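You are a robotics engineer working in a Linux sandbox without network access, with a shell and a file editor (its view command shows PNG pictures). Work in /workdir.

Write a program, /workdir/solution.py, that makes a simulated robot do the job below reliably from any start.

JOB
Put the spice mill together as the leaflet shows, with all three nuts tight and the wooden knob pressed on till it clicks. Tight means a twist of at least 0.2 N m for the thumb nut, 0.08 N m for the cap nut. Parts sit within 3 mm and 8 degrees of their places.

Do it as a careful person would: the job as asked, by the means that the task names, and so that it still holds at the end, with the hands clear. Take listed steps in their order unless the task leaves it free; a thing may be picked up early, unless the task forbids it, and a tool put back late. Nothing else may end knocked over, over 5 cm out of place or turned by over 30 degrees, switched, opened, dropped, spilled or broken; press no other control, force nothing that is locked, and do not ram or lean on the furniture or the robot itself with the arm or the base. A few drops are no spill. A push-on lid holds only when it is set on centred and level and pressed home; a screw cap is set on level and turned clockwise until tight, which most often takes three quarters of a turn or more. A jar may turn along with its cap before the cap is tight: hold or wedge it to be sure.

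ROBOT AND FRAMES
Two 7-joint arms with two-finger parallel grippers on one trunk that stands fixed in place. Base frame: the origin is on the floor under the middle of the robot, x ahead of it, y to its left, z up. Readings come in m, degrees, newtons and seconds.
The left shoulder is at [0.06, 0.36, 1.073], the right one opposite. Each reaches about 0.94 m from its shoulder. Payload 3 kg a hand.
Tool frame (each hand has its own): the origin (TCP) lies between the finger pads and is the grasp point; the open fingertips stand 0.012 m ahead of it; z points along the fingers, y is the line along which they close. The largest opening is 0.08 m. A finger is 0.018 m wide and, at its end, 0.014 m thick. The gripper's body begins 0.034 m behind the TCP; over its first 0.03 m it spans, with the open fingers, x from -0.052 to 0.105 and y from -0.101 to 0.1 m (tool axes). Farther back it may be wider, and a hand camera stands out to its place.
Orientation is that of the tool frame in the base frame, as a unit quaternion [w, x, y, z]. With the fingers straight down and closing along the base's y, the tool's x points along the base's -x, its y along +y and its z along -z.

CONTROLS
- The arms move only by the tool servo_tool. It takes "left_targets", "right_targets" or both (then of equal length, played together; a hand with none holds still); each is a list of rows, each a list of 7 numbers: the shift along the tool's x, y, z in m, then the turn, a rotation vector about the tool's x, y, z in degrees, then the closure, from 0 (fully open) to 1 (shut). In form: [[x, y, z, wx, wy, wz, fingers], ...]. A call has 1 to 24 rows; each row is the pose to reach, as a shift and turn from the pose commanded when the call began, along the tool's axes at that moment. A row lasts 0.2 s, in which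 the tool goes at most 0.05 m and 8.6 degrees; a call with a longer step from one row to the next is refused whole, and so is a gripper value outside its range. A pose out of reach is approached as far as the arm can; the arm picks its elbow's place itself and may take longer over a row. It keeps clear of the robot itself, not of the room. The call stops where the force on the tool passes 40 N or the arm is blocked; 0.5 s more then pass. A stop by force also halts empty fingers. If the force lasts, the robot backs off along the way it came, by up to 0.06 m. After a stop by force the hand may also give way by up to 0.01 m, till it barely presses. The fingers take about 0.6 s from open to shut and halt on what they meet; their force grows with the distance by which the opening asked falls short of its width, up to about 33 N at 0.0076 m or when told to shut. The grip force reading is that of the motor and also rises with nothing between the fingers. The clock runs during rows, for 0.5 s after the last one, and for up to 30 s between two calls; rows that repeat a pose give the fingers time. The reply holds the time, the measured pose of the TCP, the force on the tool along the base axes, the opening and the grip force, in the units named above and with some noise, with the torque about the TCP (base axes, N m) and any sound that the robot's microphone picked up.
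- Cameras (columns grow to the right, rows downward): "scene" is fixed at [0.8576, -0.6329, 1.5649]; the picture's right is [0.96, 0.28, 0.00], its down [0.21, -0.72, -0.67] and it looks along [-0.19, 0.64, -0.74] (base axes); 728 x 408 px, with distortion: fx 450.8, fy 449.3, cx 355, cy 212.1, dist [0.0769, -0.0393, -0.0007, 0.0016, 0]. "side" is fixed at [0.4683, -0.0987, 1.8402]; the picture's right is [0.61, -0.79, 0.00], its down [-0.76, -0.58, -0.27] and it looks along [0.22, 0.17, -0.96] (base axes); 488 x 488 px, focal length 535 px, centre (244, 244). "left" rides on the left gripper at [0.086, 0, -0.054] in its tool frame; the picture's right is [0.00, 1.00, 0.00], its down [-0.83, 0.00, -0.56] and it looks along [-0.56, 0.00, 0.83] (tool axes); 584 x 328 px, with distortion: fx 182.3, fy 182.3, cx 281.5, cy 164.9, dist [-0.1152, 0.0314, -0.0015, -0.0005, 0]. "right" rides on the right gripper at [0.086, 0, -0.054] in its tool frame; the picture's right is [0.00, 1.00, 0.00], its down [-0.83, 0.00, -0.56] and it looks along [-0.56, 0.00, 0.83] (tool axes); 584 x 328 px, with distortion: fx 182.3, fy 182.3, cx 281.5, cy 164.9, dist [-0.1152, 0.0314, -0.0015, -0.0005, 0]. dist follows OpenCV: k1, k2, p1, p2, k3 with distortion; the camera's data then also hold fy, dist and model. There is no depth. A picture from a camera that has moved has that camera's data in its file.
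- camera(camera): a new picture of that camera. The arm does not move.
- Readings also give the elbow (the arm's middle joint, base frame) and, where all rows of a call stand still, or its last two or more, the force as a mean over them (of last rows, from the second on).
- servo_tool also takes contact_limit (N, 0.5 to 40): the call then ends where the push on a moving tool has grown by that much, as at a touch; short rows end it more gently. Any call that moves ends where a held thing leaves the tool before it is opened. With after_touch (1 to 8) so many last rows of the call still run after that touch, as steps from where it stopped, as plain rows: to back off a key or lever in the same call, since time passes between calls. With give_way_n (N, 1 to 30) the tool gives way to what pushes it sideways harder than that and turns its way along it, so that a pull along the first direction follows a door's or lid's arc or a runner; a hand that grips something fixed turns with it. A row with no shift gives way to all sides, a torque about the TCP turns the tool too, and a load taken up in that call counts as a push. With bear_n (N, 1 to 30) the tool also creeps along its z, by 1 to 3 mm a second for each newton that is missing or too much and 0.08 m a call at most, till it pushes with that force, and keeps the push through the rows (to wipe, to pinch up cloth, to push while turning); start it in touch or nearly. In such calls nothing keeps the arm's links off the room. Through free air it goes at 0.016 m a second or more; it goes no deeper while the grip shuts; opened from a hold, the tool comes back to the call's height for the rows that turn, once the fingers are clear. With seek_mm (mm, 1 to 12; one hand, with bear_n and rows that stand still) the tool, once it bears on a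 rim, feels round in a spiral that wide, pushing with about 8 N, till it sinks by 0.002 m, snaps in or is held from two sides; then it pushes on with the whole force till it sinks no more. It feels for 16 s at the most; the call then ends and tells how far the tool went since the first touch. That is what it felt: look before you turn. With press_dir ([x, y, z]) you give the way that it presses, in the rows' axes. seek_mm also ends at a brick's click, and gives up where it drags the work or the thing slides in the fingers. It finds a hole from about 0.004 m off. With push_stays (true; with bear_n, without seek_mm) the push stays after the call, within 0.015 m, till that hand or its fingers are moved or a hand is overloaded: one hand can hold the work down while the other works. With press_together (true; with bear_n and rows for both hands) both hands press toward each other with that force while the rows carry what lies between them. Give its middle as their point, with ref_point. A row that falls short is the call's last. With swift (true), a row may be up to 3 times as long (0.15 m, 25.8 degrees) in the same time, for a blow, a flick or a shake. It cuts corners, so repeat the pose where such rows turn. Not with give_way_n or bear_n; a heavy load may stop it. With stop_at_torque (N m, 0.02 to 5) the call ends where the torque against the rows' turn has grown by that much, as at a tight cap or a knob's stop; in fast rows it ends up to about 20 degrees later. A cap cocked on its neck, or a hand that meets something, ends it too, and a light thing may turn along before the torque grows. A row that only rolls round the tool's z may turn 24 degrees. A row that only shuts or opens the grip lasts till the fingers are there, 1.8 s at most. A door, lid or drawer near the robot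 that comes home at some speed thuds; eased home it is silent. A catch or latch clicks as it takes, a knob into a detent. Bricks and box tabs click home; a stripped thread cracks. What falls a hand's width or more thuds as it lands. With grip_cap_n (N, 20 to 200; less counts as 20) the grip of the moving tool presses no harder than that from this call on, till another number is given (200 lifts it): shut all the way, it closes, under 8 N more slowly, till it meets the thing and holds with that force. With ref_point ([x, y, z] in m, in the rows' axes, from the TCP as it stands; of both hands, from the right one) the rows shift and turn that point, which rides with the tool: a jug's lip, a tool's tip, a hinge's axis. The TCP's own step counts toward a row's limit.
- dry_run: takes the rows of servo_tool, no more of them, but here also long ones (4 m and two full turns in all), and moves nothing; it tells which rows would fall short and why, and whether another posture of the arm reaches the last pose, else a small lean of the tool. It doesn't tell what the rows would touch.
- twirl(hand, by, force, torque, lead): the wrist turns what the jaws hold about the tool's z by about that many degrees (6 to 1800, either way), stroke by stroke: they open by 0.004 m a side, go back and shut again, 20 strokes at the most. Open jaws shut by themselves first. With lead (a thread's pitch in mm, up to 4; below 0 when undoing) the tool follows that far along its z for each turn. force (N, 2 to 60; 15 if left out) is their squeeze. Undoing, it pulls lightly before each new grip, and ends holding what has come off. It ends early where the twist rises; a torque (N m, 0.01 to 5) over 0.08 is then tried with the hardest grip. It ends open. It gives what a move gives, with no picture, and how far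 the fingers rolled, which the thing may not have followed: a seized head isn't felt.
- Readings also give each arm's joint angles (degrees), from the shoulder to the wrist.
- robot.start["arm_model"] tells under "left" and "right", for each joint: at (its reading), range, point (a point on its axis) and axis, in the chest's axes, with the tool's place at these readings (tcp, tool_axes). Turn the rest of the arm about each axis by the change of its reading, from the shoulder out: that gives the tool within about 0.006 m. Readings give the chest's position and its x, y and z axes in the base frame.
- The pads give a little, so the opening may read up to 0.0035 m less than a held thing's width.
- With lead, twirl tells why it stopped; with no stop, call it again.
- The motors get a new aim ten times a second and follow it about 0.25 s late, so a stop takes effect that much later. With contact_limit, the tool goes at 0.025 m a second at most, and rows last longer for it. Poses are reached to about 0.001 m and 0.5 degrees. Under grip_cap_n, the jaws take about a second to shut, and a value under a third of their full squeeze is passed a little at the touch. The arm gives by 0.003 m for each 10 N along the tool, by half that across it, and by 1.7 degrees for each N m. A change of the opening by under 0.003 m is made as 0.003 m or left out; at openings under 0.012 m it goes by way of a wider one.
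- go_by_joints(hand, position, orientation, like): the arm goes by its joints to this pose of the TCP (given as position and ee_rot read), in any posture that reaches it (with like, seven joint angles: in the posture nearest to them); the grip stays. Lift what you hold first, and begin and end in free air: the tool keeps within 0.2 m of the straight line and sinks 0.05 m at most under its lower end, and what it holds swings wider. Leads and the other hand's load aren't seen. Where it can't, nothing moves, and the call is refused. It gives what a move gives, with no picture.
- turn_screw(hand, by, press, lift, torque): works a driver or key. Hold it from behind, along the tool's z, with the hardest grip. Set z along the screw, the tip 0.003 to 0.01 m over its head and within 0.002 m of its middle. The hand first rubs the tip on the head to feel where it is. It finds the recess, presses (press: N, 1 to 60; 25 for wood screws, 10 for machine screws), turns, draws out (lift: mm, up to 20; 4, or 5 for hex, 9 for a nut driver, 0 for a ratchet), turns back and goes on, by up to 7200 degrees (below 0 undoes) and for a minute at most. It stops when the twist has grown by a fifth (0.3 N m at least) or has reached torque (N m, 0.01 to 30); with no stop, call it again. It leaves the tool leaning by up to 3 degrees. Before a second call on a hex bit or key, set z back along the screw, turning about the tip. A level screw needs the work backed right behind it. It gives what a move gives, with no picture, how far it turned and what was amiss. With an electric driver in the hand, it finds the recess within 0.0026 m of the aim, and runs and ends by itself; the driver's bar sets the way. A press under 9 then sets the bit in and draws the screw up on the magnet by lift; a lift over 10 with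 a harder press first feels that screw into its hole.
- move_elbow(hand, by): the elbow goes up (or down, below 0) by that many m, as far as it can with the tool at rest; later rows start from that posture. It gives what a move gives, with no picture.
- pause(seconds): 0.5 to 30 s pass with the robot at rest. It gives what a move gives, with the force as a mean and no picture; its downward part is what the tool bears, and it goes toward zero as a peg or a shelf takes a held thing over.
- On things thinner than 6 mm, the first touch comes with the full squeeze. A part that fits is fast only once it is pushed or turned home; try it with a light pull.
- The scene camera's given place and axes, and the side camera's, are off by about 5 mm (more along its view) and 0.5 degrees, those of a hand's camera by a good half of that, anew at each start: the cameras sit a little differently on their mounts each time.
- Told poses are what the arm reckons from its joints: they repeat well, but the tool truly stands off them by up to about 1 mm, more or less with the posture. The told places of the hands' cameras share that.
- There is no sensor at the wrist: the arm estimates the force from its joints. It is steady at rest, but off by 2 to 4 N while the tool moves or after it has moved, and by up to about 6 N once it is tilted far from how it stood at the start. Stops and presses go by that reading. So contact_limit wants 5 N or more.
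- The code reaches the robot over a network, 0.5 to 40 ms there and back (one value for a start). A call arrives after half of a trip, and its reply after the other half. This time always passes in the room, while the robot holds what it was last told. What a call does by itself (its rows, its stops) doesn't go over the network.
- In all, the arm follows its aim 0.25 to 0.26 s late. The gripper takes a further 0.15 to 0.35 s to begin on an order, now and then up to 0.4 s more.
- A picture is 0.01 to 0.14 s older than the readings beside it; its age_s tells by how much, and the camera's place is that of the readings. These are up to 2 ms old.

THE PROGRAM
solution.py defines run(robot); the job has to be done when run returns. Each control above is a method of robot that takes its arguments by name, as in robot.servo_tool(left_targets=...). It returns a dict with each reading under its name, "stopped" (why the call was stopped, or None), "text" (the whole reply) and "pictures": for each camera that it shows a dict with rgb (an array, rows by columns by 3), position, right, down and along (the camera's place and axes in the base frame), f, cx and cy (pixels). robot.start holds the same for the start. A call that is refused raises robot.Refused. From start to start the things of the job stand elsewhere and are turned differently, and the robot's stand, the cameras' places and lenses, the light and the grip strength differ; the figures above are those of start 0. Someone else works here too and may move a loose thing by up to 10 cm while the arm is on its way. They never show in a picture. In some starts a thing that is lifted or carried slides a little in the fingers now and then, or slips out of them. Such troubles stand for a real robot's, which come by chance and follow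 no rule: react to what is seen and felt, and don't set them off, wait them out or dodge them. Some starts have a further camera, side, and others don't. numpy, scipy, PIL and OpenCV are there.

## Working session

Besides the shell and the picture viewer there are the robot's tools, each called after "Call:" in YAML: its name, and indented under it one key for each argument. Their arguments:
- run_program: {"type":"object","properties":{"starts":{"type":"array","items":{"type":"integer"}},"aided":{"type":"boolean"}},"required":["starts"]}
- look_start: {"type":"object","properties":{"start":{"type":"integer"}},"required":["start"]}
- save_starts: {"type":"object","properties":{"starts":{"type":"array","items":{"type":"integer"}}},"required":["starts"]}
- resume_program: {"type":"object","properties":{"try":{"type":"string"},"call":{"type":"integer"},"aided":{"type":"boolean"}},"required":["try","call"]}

Start 0 reads:
t: 0.0
left_position: [0.6391, 0.257, 1.0662]
left_ee_rot: [0.0, 0.0, 1.0, 0.0]
left_wrist_force: [0.0, 0.0, 0.0]
left_moment: [0.0, 0.0, 0.0]
left_gripper_width: 0.0799
left_grasp_force: 0.1
left_joint angles: [6.2, 7.2, 4.1, 110.2, -0.6, 62.7, 10.5]
left_elbow: [0.1801, 0.3412, 1.3761]
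right_position: [0.4833, -0.176, 1.0903]
right_ee_rot: [0.001, 0.0, 1.0, 0.0]
right_wrist_force: [0.0, 0.0, 0.0]
right_moment: [0.0, 0.0, 0.0]
right_gripper_width: 0.0799
right_grasp_force: 0.0
right_joint angles: [14.8, -15.8, 8.1, 132.9, 2.4, 62.7, 21.6]
right_elbow: [0.0499, -0.3511, 1.399]
chest position: [0.0001, 0.0001, 1.0731]
chest axes: [[1.0, 0.0, 0.0], [0.0, 1.0, 0.0], [0.0, 0.0, 1.0]]
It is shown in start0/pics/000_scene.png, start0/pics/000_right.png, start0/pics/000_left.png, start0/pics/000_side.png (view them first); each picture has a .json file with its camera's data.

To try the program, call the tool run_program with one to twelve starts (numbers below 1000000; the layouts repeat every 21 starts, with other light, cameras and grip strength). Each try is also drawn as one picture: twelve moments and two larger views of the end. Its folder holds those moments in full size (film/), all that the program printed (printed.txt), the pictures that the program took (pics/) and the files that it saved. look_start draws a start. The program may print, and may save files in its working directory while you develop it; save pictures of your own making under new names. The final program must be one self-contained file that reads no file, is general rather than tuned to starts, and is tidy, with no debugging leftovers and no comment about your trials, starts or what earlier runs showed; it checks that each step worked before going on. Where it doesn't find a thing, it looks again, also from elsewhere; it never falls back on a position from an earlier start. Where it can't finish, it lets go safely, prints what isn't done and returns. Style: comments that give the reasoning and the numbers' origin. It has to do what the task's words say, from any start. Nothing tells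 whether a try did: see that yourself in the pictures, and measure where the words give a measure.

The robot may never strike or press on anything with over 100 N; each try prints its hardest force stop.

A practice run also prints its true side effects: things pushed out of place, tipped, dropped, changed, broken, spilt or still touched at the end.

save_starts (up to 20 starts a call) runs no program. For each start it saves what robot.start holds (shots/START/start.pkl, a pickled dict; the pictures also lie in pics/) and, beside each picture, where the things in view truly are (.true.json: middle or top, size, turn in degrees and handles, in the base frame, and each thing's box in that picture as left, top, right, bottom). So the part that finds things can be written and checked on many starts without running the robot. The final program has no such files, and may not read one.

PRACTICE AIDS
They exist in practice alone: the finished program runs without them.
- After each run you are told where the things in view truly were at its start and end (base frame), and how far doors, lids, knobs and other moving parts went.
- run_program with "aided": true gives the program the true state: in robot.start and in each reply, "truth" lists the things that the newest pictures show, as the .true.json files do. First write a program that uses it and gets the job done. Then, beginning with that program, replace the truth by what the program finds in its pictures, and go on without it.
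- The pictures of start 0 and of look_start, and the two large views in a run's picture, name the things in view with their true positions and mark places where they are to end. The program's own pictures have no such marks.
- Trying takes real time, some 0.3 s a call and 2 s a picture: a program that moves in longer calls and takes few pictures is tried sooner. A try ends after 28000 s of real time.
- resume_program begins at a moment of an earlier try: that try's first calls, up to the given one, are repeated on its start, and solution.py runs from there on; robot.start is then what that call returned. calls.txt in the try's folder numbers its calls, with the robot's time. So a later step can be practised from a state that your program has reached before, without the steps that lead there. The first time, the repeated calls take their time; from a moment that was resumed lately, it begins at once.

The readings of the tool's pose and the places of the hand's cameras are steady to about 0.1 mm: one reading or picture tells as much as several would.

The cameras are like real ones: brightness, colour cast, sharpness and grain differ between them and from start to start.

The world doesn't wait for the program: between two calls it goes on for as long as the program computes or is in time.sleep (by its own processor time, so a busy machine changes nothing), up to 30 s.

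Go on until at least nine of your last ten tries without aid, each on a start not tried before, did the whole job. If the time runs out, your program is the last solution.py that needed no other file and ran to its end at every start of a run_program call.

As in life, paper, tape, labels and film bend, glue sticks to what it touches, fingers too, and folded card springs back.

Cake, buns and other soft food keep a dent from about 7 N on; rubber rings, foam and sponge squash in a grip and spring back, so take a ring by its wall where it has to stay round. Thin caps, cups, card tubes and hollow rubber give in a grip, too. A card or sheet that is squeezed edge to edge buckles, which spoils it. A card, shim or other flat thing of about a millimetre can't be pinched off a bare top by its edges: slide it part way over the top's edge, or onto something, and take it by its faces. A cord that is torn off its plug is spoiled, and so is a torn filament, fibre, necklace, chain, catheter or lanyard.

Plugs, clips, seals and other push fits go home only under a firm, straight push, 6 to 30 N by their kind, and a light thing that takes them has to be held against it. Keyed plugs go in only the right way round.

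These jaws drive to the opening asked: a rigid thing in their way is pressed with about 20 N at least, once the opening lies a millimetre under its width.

```bash
cd /workdir; ls -laR . | head -60; for f in start0/pics/*.json; do echo $f; cat $f; echo; done; nproc; free -g; python3 -c "import cv2, scipy, numpy; print(cv2.__version__, scipy.__version__, numpy.__version__)"
```

```text
.:
total 16
drwxr-xr-x  4 agent agent 4096 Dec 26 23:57 .
drwxr-xr-x 22 root  root  4096 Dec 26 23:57 ..
drwxr-xr-x  2 agent agent 4096 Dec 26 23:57 pics
drwxr-xr-x  3 agent agent 4096 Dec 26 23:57 start0

./pics:
total 8
drwxr-xr-x 2 agent agent 4096 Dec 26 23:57 .
drwxr-xr-x 4 agent agent 4096 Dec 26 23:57 ..

./start0:
total 12
drwxr-xr-x 3 agent agent 4096 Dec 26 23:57 .
drwxr-xr-x 4 agent agent 4096 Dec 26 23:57 ..
drwxr-xr-x 2 agent agent 4096 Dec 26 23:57 pics

./start0/pics:
total 1296
drwxr-xr-x 2 agent agent   4096 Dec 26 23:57 .
drwxr-xr-x 3 agent agent   4096 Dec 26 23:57 ..
-rw-r--r-- 1 agent agent    273 Jan  1  1970 000_left.json
-rw-r--r-- 1 agent agent 271978 Jan  1  1970 000_left.png
-rw-r--r-- 1 agent agent    276 Jan  1  1970 000_right.json
-rw-r--r-- 1 agent agent 242165 Jan  1  1970 000_right.png
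-rw-r--r-- 1 agent agent    277 Jan  1  1970 000_scene.json
-rw-r--r-- 1 agent agent 404414 Jan  1  1970 000_scene.png
-rw-r--r-- 1 agent agent    195 Jan  1  1970 000_side.json
-rw-r--r-- 1 agent agent 375548 Jan  1  1970 000_side.png
start0/pics/000_left.json
{"position": [0.5527, 0.2572, 1.1204], "right": [0.0, 1.0, -0.0008], "down": [0.8271, 0.0004, 0.5621], "along": [0.5621, -0.0006, -0.8271], "f": 182.3, "cx": 281.5, "cy": 164.9, "fy": 182.3, "dist": [-0.1152, 0.0314, -0.0015, -0.0005, 0], "model": "radial", "age_s": 0.038}
start0/pics/000_right.json
{"position": [0.398, -0.1759, 1.1449], "right": [0.0007, 1.0, -0.0015], "down": [0.8261, 0.0003, 0.5636], "along": [0.5636, -0.0016, -0.8261], "f": 182.3, "cx": 281.5, "cy": 164.9, "fy": 182.3, "dist": [-0.1152, 0.0314, -0.0015, -0.0005, 0], "model": "radial", "age_s": 0.028}
start0/pics/000_scene.json
{"position": [0.8576, -0.6329, 1.5649], "right": [0.9605, 0.2782, 0.0], "down": [0.2071, -0.7152, -0.6676], "along": [-0.1857, 0.6412, -0.7446], "f": 450.8, "cx": 355.0, "cy": 212.1, "fy": 449.3, "dist": [0.0769, -0.0393, -0.0007, 0.0016, 0], "model": "radial", "age_s": 0.036}
start0/pics/000_side.json
{"position": [0.4683, -0.0987, 1.8402], "right": [0.6081, -0.7939, 0.0], "down": [-0.7637, -0.585, -0.273], "along": [0.2167, 0.166, -0.962], "f": 535.0, "cx": 244.0, "cy": 244.0, "age_s": 0.019}
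2
               total        used        free      shared  buff/cache   available
Mem:               3           0           3           0           0           3
Swap:              0           0           0
4.12.0 1.16.1 2.3.5
```

View /workdir/start0/pics/000_scene.png

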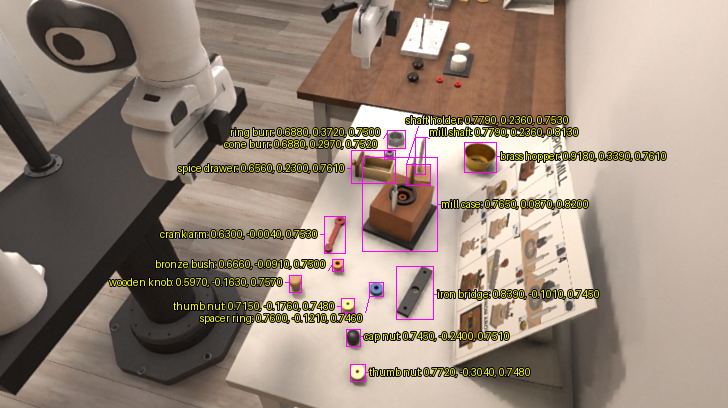

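View /workdir/start0/pics/000_right.png

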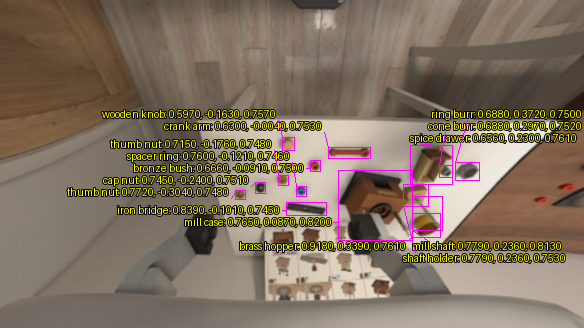

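View /workdir/start0/pics/000_left.png

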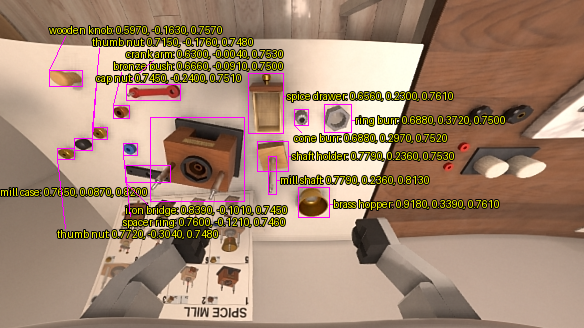

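View /workdir/start0/pics/000_side.png

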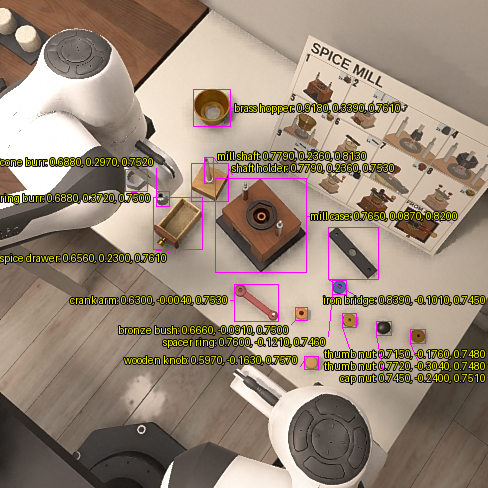

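Call:
save_starts:
  starts: [0,1,2,3,4,5,6,7,8,9,10,11,12,13,14,15,16,17,18,19]

```text
shots/0: start.pkl, pics/000_scene.true.json, pics/000_right.true.json, pics/000_left.true.json, pics/000_side.true.json
shots/1: start.pkl, pics/000_scene.true.json, pics/000_right.true.json, pics/000_left.true.json, pics/000_side.true.json
shots/2: start.pkl, pics/000_scene.true.json, pics/000_right.true.json, pics/000_left.true.json, pics/000_side.true.json
shots/3: start.pkl, pics/000_scene.true.json, pics/000_right.true.json, pics/000_left.true.json, pics/000_side.true.json
shots/4: start.pkl, pics/000_scene.true.json, pics/000_right.true.json, pics/000_left.true.json, pics/000_side.true.json
shots/5: start.pkl, pics/000_scene.true.json, pics/000_right.true.json, pics/000_left.true.json, pics/000_side.true.json
shots/6: start.pkl, pics/000_scene.true.json, pics/000_right.true.json, pics/000_left.true.json, pics/000_side.true.json
shots/7: start.pkl, pics/000_scene.true.json, pics/000_right.true.json, pics/000_left.true.json, pics/000_side.true.json
shots/8: start.pkl, pics/000_scene.true.json, pics/000_right.true.json, pics/000_left.true.json, pics/000_side.true.json
shots/9: start.pkl, pics/000_scene.true.json, pics/000_right.true.json, pics/000_left.true.json, pics/000_side.true.json
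shots/10: start.pkl, pics/000_scene.true.json, pics/000_right.true.json, pics/000_left.true.json, pics/000_side.true.json
shots/11: start.pkl, pics/000_scene.true.json, pics/000_right.true.json, pics/000_left.true.json, pics/000_side.true.json
shots/12: start.pkl, pics/000_scene.true.json, pics/000_right.true.json, pics/000_left.true.json, pics/000_side.true.json
shots/13: start.pkl, pics/000_scene.true.json, pics/000_right.true.json, pics/000_left.true.json, pics/000_side.true.json
shots/14: start.pkl, pics/000_scene.true.json, pics/000_right.true.json, pics/000_left.true.json, pics/000_side.true.json
shots/15: start.pkl, pics/000_scene.true.json, pics/000_right.true.json, pics/000_left.true.json, pics/000_side.true.json
shots/16: start.pkl, pics/000_scene.true.json, pics/000_right.true.json, pics/000_left.true.json, pics/000_side.true.json
shots/17: start.pkl, pics/000_scene.true.json, pics/000_right.true.json, pics/000_left.true.json, pics/000_side.true.json
shots/18: start.pkl, pics/000_scene.true.json, pics/000_right.true.json, pics/000_left.true.json, pics/000_side.true.json
shots/19: start.pkl, pics/000_scene.true.json, pics/000_right.true.json, pics/000_left.true.json, pics/000_side.true.json
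```

```bash
cd /workdir; ls -R shots | head -40; ls pics
```

```text
shots:
0
1
10
11
12
13
14
15
16
17
18
19
2
3
4
5
6
7
8
9

shots/0:
pics
start.pkl

shots/0/pics:
000_left.json
000_left.png
000_left.true.json
000_right.json
000_right.png
000_right.true.json
000_scene.json
000_scene.png
000_scene.true.json
000_side.json
000_side.png
000_side.true.json
```

```bash
cd /workdir; cat shots/0/pics/000_side.true.json; echo; python3 -c "
import pickle
d=pickle.load(open('shots/0/start.pkl','rb'))
for k,v in d.items():
    if k=='pictures':
        for c,p in v.items(): print(c,{a:(b if a!='rgb' else b.shape) for a,b in p.items()})
    else: print(k,v)
"; ls shots/*/pics/*side.png | wc -l
```

```text
{"time_s": 0.0, "things": [{"name": "mill case", "centre": [0.765, 0.087, 0.82], "size": [0.15, 0.13, 0.16], "yaw": -102.0, "tilt": 0, "foot_top_z": [0.74, 0.9], "box": [215, 178, 306, 272]}, {"name": "spice drawer", "centre": [0.656, 0.23, 0.761], "size": [0.06, 0.111, 0.043], "yaw": -90.0, "tilt": 0, "foot_top_z": [0.74, 0.783], "box": [153, 197, 202, 249]}, {"name": "mill shaft", "centre": [0.779, 0.236, 0.813], "size": [0.017, 0.017, 0.131], "yaw": -80.0, "tilt": 0, "foot_top_z": [0.747, 0.878], "box": [204, 157, 213, 183]}, {"name": "cone burr", "centre": [0.688, 0.297, 0.752], "size": [0.029, 0.029, 0.024], "yaw": -55.0, "tilt": 0, "foot_top_z": [0.74, 0.764], "box": [156, 191, 169, 206]}, {"name": "ring burr", "centre": [0.688, 0.372, 0.75], "size": [0.045, 0.052, 0.021], "yaw": -98.0, "tilt": 0, "foot_top_z": [0.74, 0.761], "box": [125, 169, 147, 191]}, {"name": "brass hopper", "centre": [0.918, 0.339, 0.761], "size": [0.082, 0.082, 0.042], "yaw": -116.0, "tilt": 0, "foot_top_z": [0.74, 0.782], "box": [193, 89, 230, 126]}, {"name": "iron bridge", "centre": [0.839, -0.101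, 0.745], "size": [0.126, 0.026, 0.01], "yaw": -103.0, "tilt": 0, "foot_top_z": [0.74, 0.75], "box": [328, 227, 378, 279]}, {"name": "bronze bush", "centre": [0.666, -0.091, 0.75], "size": [0.024, 0.024, 0.02], "yaw": -62.0, "tilt": 0, "foot_top_z": [0.74, 0.76], "box": [295, 307, 307, 320]}, {"name": "spacer ring", "centre": [0.76, -0.121, 0.746], "size": [0.028, 0.028, 0.012], "yaw": -114.0, "tilt": 0, "foot_top_z": [0.74, 0.752], "box": [332, 280, 346, 294]}, {"name": "crank arm", "centre": [0.63, -0.004, 0.753], "size": [0.106, 0.027, 0.026], "yaw": -90.0, "tilt": 0, "foot_top_z": [0.74, 0.766], "box": [234, 284, 278, 321]}, {"name": "thumb nut", "centre": [0.715, -0.176, 0.748], "size": [0.027, 0.027, 0.015], "yaw": -83.0, "tilt": 0, "foot_top_z": [0.74, 0.755], "box": [342, 313, 356, 327]}, {"name": "thumb nut", "centre": [0.772, -0.304, 0.748], "size": [0.027, 0.027, 0.015], "yaw": -67.0, "tilt": 0, "foot_top_z": [0.74, 0.755], "box": [410, 329, 425, 343]}, {"name": "cap nut", "centre": [0.745, -0.24, 0.751], "size": [0.027, 0.027, 0.021], "yaw": -75.0, "tilt": 0, "foot_top_z": [0.74, 0.761], "box": [376, 321, 391, 335]}, {"name": "wooden knob", "centre": [0.597, -0.163, 0.757], "size": [0.026, 0.026, 0.034], "yaw": -93.0, "tilt": 0, "foot_top_z": [0.74, 0.774], "box": [304, 356, 318, 369]}, {"name": "shaft holder", "centre": [0.779, 0.236, 0.753], "size": [0.06, 0.06, 0.026], "yaw": -80.0, "tilt": 0, "foot_top_z": [0.74, 0.766], "box": [191, 163, 228, 201]}]}
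stopped None
text t: 0.0
left_position: [0.6391, 0.257, 1.0662]
left_ee_rot: [0.0, 0.0, 1.0, 0.0]
left_wrist_force: [0.0, 0.0, 0.0]
left_moment: [0.0, 0.0, 0.0]
left_gripper_width: 0.0799
left_grasp_force: 0.1
left_joint angles: [6.2, 7.2, 4.1, 110.2, -0.6, 62.7, 10.5]
left_elbow: [0.1801, 0.3412, 1.3761]
right_position: [0.4833, -0.176, 1.0903]
right_ee_rot: [0.001, 0.0, 1.0, 0.0]
right_wrist_force: [0.0, 0.0, 0.0]
right_moment: [0.0, 0.0, 0.0]
right_gripper_width: 0.0799
right_grasp_force: 0.0
right_joint angles: [14.8, -15.8, 8.1, 132.9, 2.4, 62.7, 21.6]
right_elbow: [0.0499, -0.3511, 1.399]
chest position: [0.0001, 0.0001, 1.0731]
chest axes: [[1.0, 0.0, 0.0], [0.0, 1.0, 0.0], [0.0, 0.0, 1.0]]
t 0.0
left_position [0.6391, 0.257, 1.0662]
left_ee_rot [0.0, 0.0, 1.0, 0.0]
left_wrist_force [0.0, 0.0, 0.0]
left_moment [0.0, 0.0, 0.0]
left_gripper_width 0.0799
left_grasp_force 0.1
left_joint angles [6.2, 7.2, 4.1, 110.2, -0.6, 62.7, 10.5]
left_elbow [0.1801, 0.3412, 1.3761]
right_position [0.4833, -0.176, 1.0903]
right_ee_rot [0.001, 0.0, 1.0, 0.0]
right_wrist_force [0.0, 0.0, 0.0]
right_moment [0.0, 0.0, 0.0]
right_gripper_width 0.0799
right_grasp_force 0.0
right_joint angles [14.8, -15.8, 8.1, 132.9, 2.4, 62.7, 21.6]
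right_elbow [0.0499, -0.3511, 1.399]
chest position [0.0001, 0.0001, 1.0731]
chest axes [[1.0, 0.0, 0.0], [0.0, 1.0, 0.0], [0.0, 0.0, 1.0]]
scene {'position': array([ 0.8576, -0.6329,  1.5649]), 'right': array([0.9605, 0.2782, 0.    ]), 'down': array([ 0.2071, -0.7152, -0.6676]), 'along': array([-0.1857,  0.6412, -0.7446]), 'f': 450.8, 'cx': 355.0, 'cy': 212.1, 'fy': 449.3, 'dist': array([ 0.0769, -0.0393, -0.0007,  0.0016,  0.    ]), 'model': 'radial', 'age_s': 0.036, 'rgb': (408, 728, 3)}
right {'position': array([ 0.398 , -0.1759,  1.1449]), 'right': array([ 7.0e-04,  1.0e+00, -1.5e-03]), 'down': array([8.261e-01, 3.000e-04, 5.636e-01]), 'along': array([ 0.5636, -0.0016, -0.8261]), 'f': 182.3, 'cx': 281.5, 'cy': 164.9, 'fy': 182.3, 'dist': array([-0.1152,  0.0314, -0.0015, -0.0005,  0.    ]), 'model': 'radial', 'age_s': 0.028, 'rgb': (328, 584, 3)}
left {'position': array([0.5527, 0.2572, 1.1204]), 'right': array([ 0.e+00,  1.e+00, -8.e-04]), 'down': array([8.271e-01, 4.000e-04, 5.621e-01]), 'along': array([ 5.621e-01, -6.000e-04, -8.271e-01]), 'f': 182.3, 'cx': 281.5, 'cy': 164.9, 'fy': 182.3, 'dist': array([-0.1152,  0.0314, -0.0015, -0.0005,  0.    ]), 'model': 'radial', 'age_s': 0.038, 'rgb': (328, 584, 3)}
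side {'position': array([ 0.4683, -0.0987,  1.8402]), 'right': array([ 0.6081, -0.7939,  0.    ]), 'down': array([-0.7637, -0.585 , -0.273 ]), 'along': array([ 0.2167,  0.166 , -0.962 ]), 'f': 535.0, 'cx': 244.0, 'cy': 244.0, 'age_s': 0.019, 'rgb': (488, 488, 3)}
arm_model {'left': {'at': [6.15, 7.16, 4.1, 110.17, -0.56, 62.67, 10.49], 'range': [[-164.0, 164.0], [-99.0, 99.0], [-164.0, 164.0], [6.0, 174.0], [-164.0, 164.0], [-33.0, 179.0], [-209.0, 119.0]], 'point': [[0.06, 0.36, 0.0], [0.06, 0.36, 0.0], [0.0992, 0.3558, 0.3135], [0.1797, 0.3412, 0.3033], [0.5526, 0.273, 0.2003], [0.5526, 0.273, 0.2003], [0.6391, 0.257, 0.0934]], 'axis': [[0.0, 0.0, -1.0], [0.1071, 0.9942, 0.0], [-0.124, 0.0134, -0.9922], [0.1774, 0.9841, -0.0089], [-0.8737, 0.1617, 0.4589], [0.1819, 0.9833, -0.0002], [-0.0001, 0.0002, 1.0]], 'slides': [False, False, False, False, False, False, False], 'tcp': [0.6391, 0.257, -0.0066], 'tool_axes': [[-1.0, -0.0001, -0.0001], [-0.0001, 1.0, -0.0002], [0.0001, -0.0002, -1.0]]}, 'right': {'at': [14.84, -15.8, 8.12, 132.87, 2.4, 62.72, 21.59], 'range': [[-164.0, 164.0], [-99.0, 99.0], [-164.0, 164.0], [6.0, 174.0], [-164.0, 164.0], [-33.0, 179.0], [-209.0, 119.0]], 'point': [[0.06, -0.36, 0.0], [0.06, -0.36, 0.0], [-0.0232, -0.382, 0.3041], [0.0498, -0.3507, 0.3263], [0.4013, -0.2082, 0.2241], [0.4013, -0.2082, 0.2241], [0.4833, -0.176, 0.1172]], 'axis': [[0.0, 0.0, 1.0], [-0.2561, 0.9667, 0.0], [-0.2632, -0.0697, 0.9622], [-0.3848, 0.9222, -0.0385], [0.8274, 0.3262, -0.4571], [-0.3674, 0.9301, -0.0012], [0.0018, -0.0006, -1.0]], 'slides': [False, False, False, False, False, False, False], 'tcp': [0.4835, -0.176, 0.0172], 'tool_axes': [[-1.0, 0.0006, -0.0018], [0.0006, 1.0, -0.0006], [0.0018, -0.0006, -1.0]]}}
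20
```

```bash
cd /workdir; mkdir -p tmp; python3 -c "
from PIL import Image
ims=[Image.open(f'shots/{i}/pics/000_scene.png') for i in range(12)]
print([i.size for i in ims])
W=Image.new('RGB',(728*3,408*4))
for i,m in enumerate(ims): W.paste(m,((i%3)*728,(i//3)*408))
W.save('tmp/m.png')
im=Image.open('shots/0/pics/000_side.png').crop((260,20,488,270)); im.resize((im.width*5,im.height*5),Image.LANCZOS).save('tmp/l.png')
"
```

```text
[(728, 408), (728, 408), (728, 408), (728, 408), (728, 408), (728, 408), (728, 408), (728, 408), (728, 408), (728, 408), (728, 408), (728, 408)]
```

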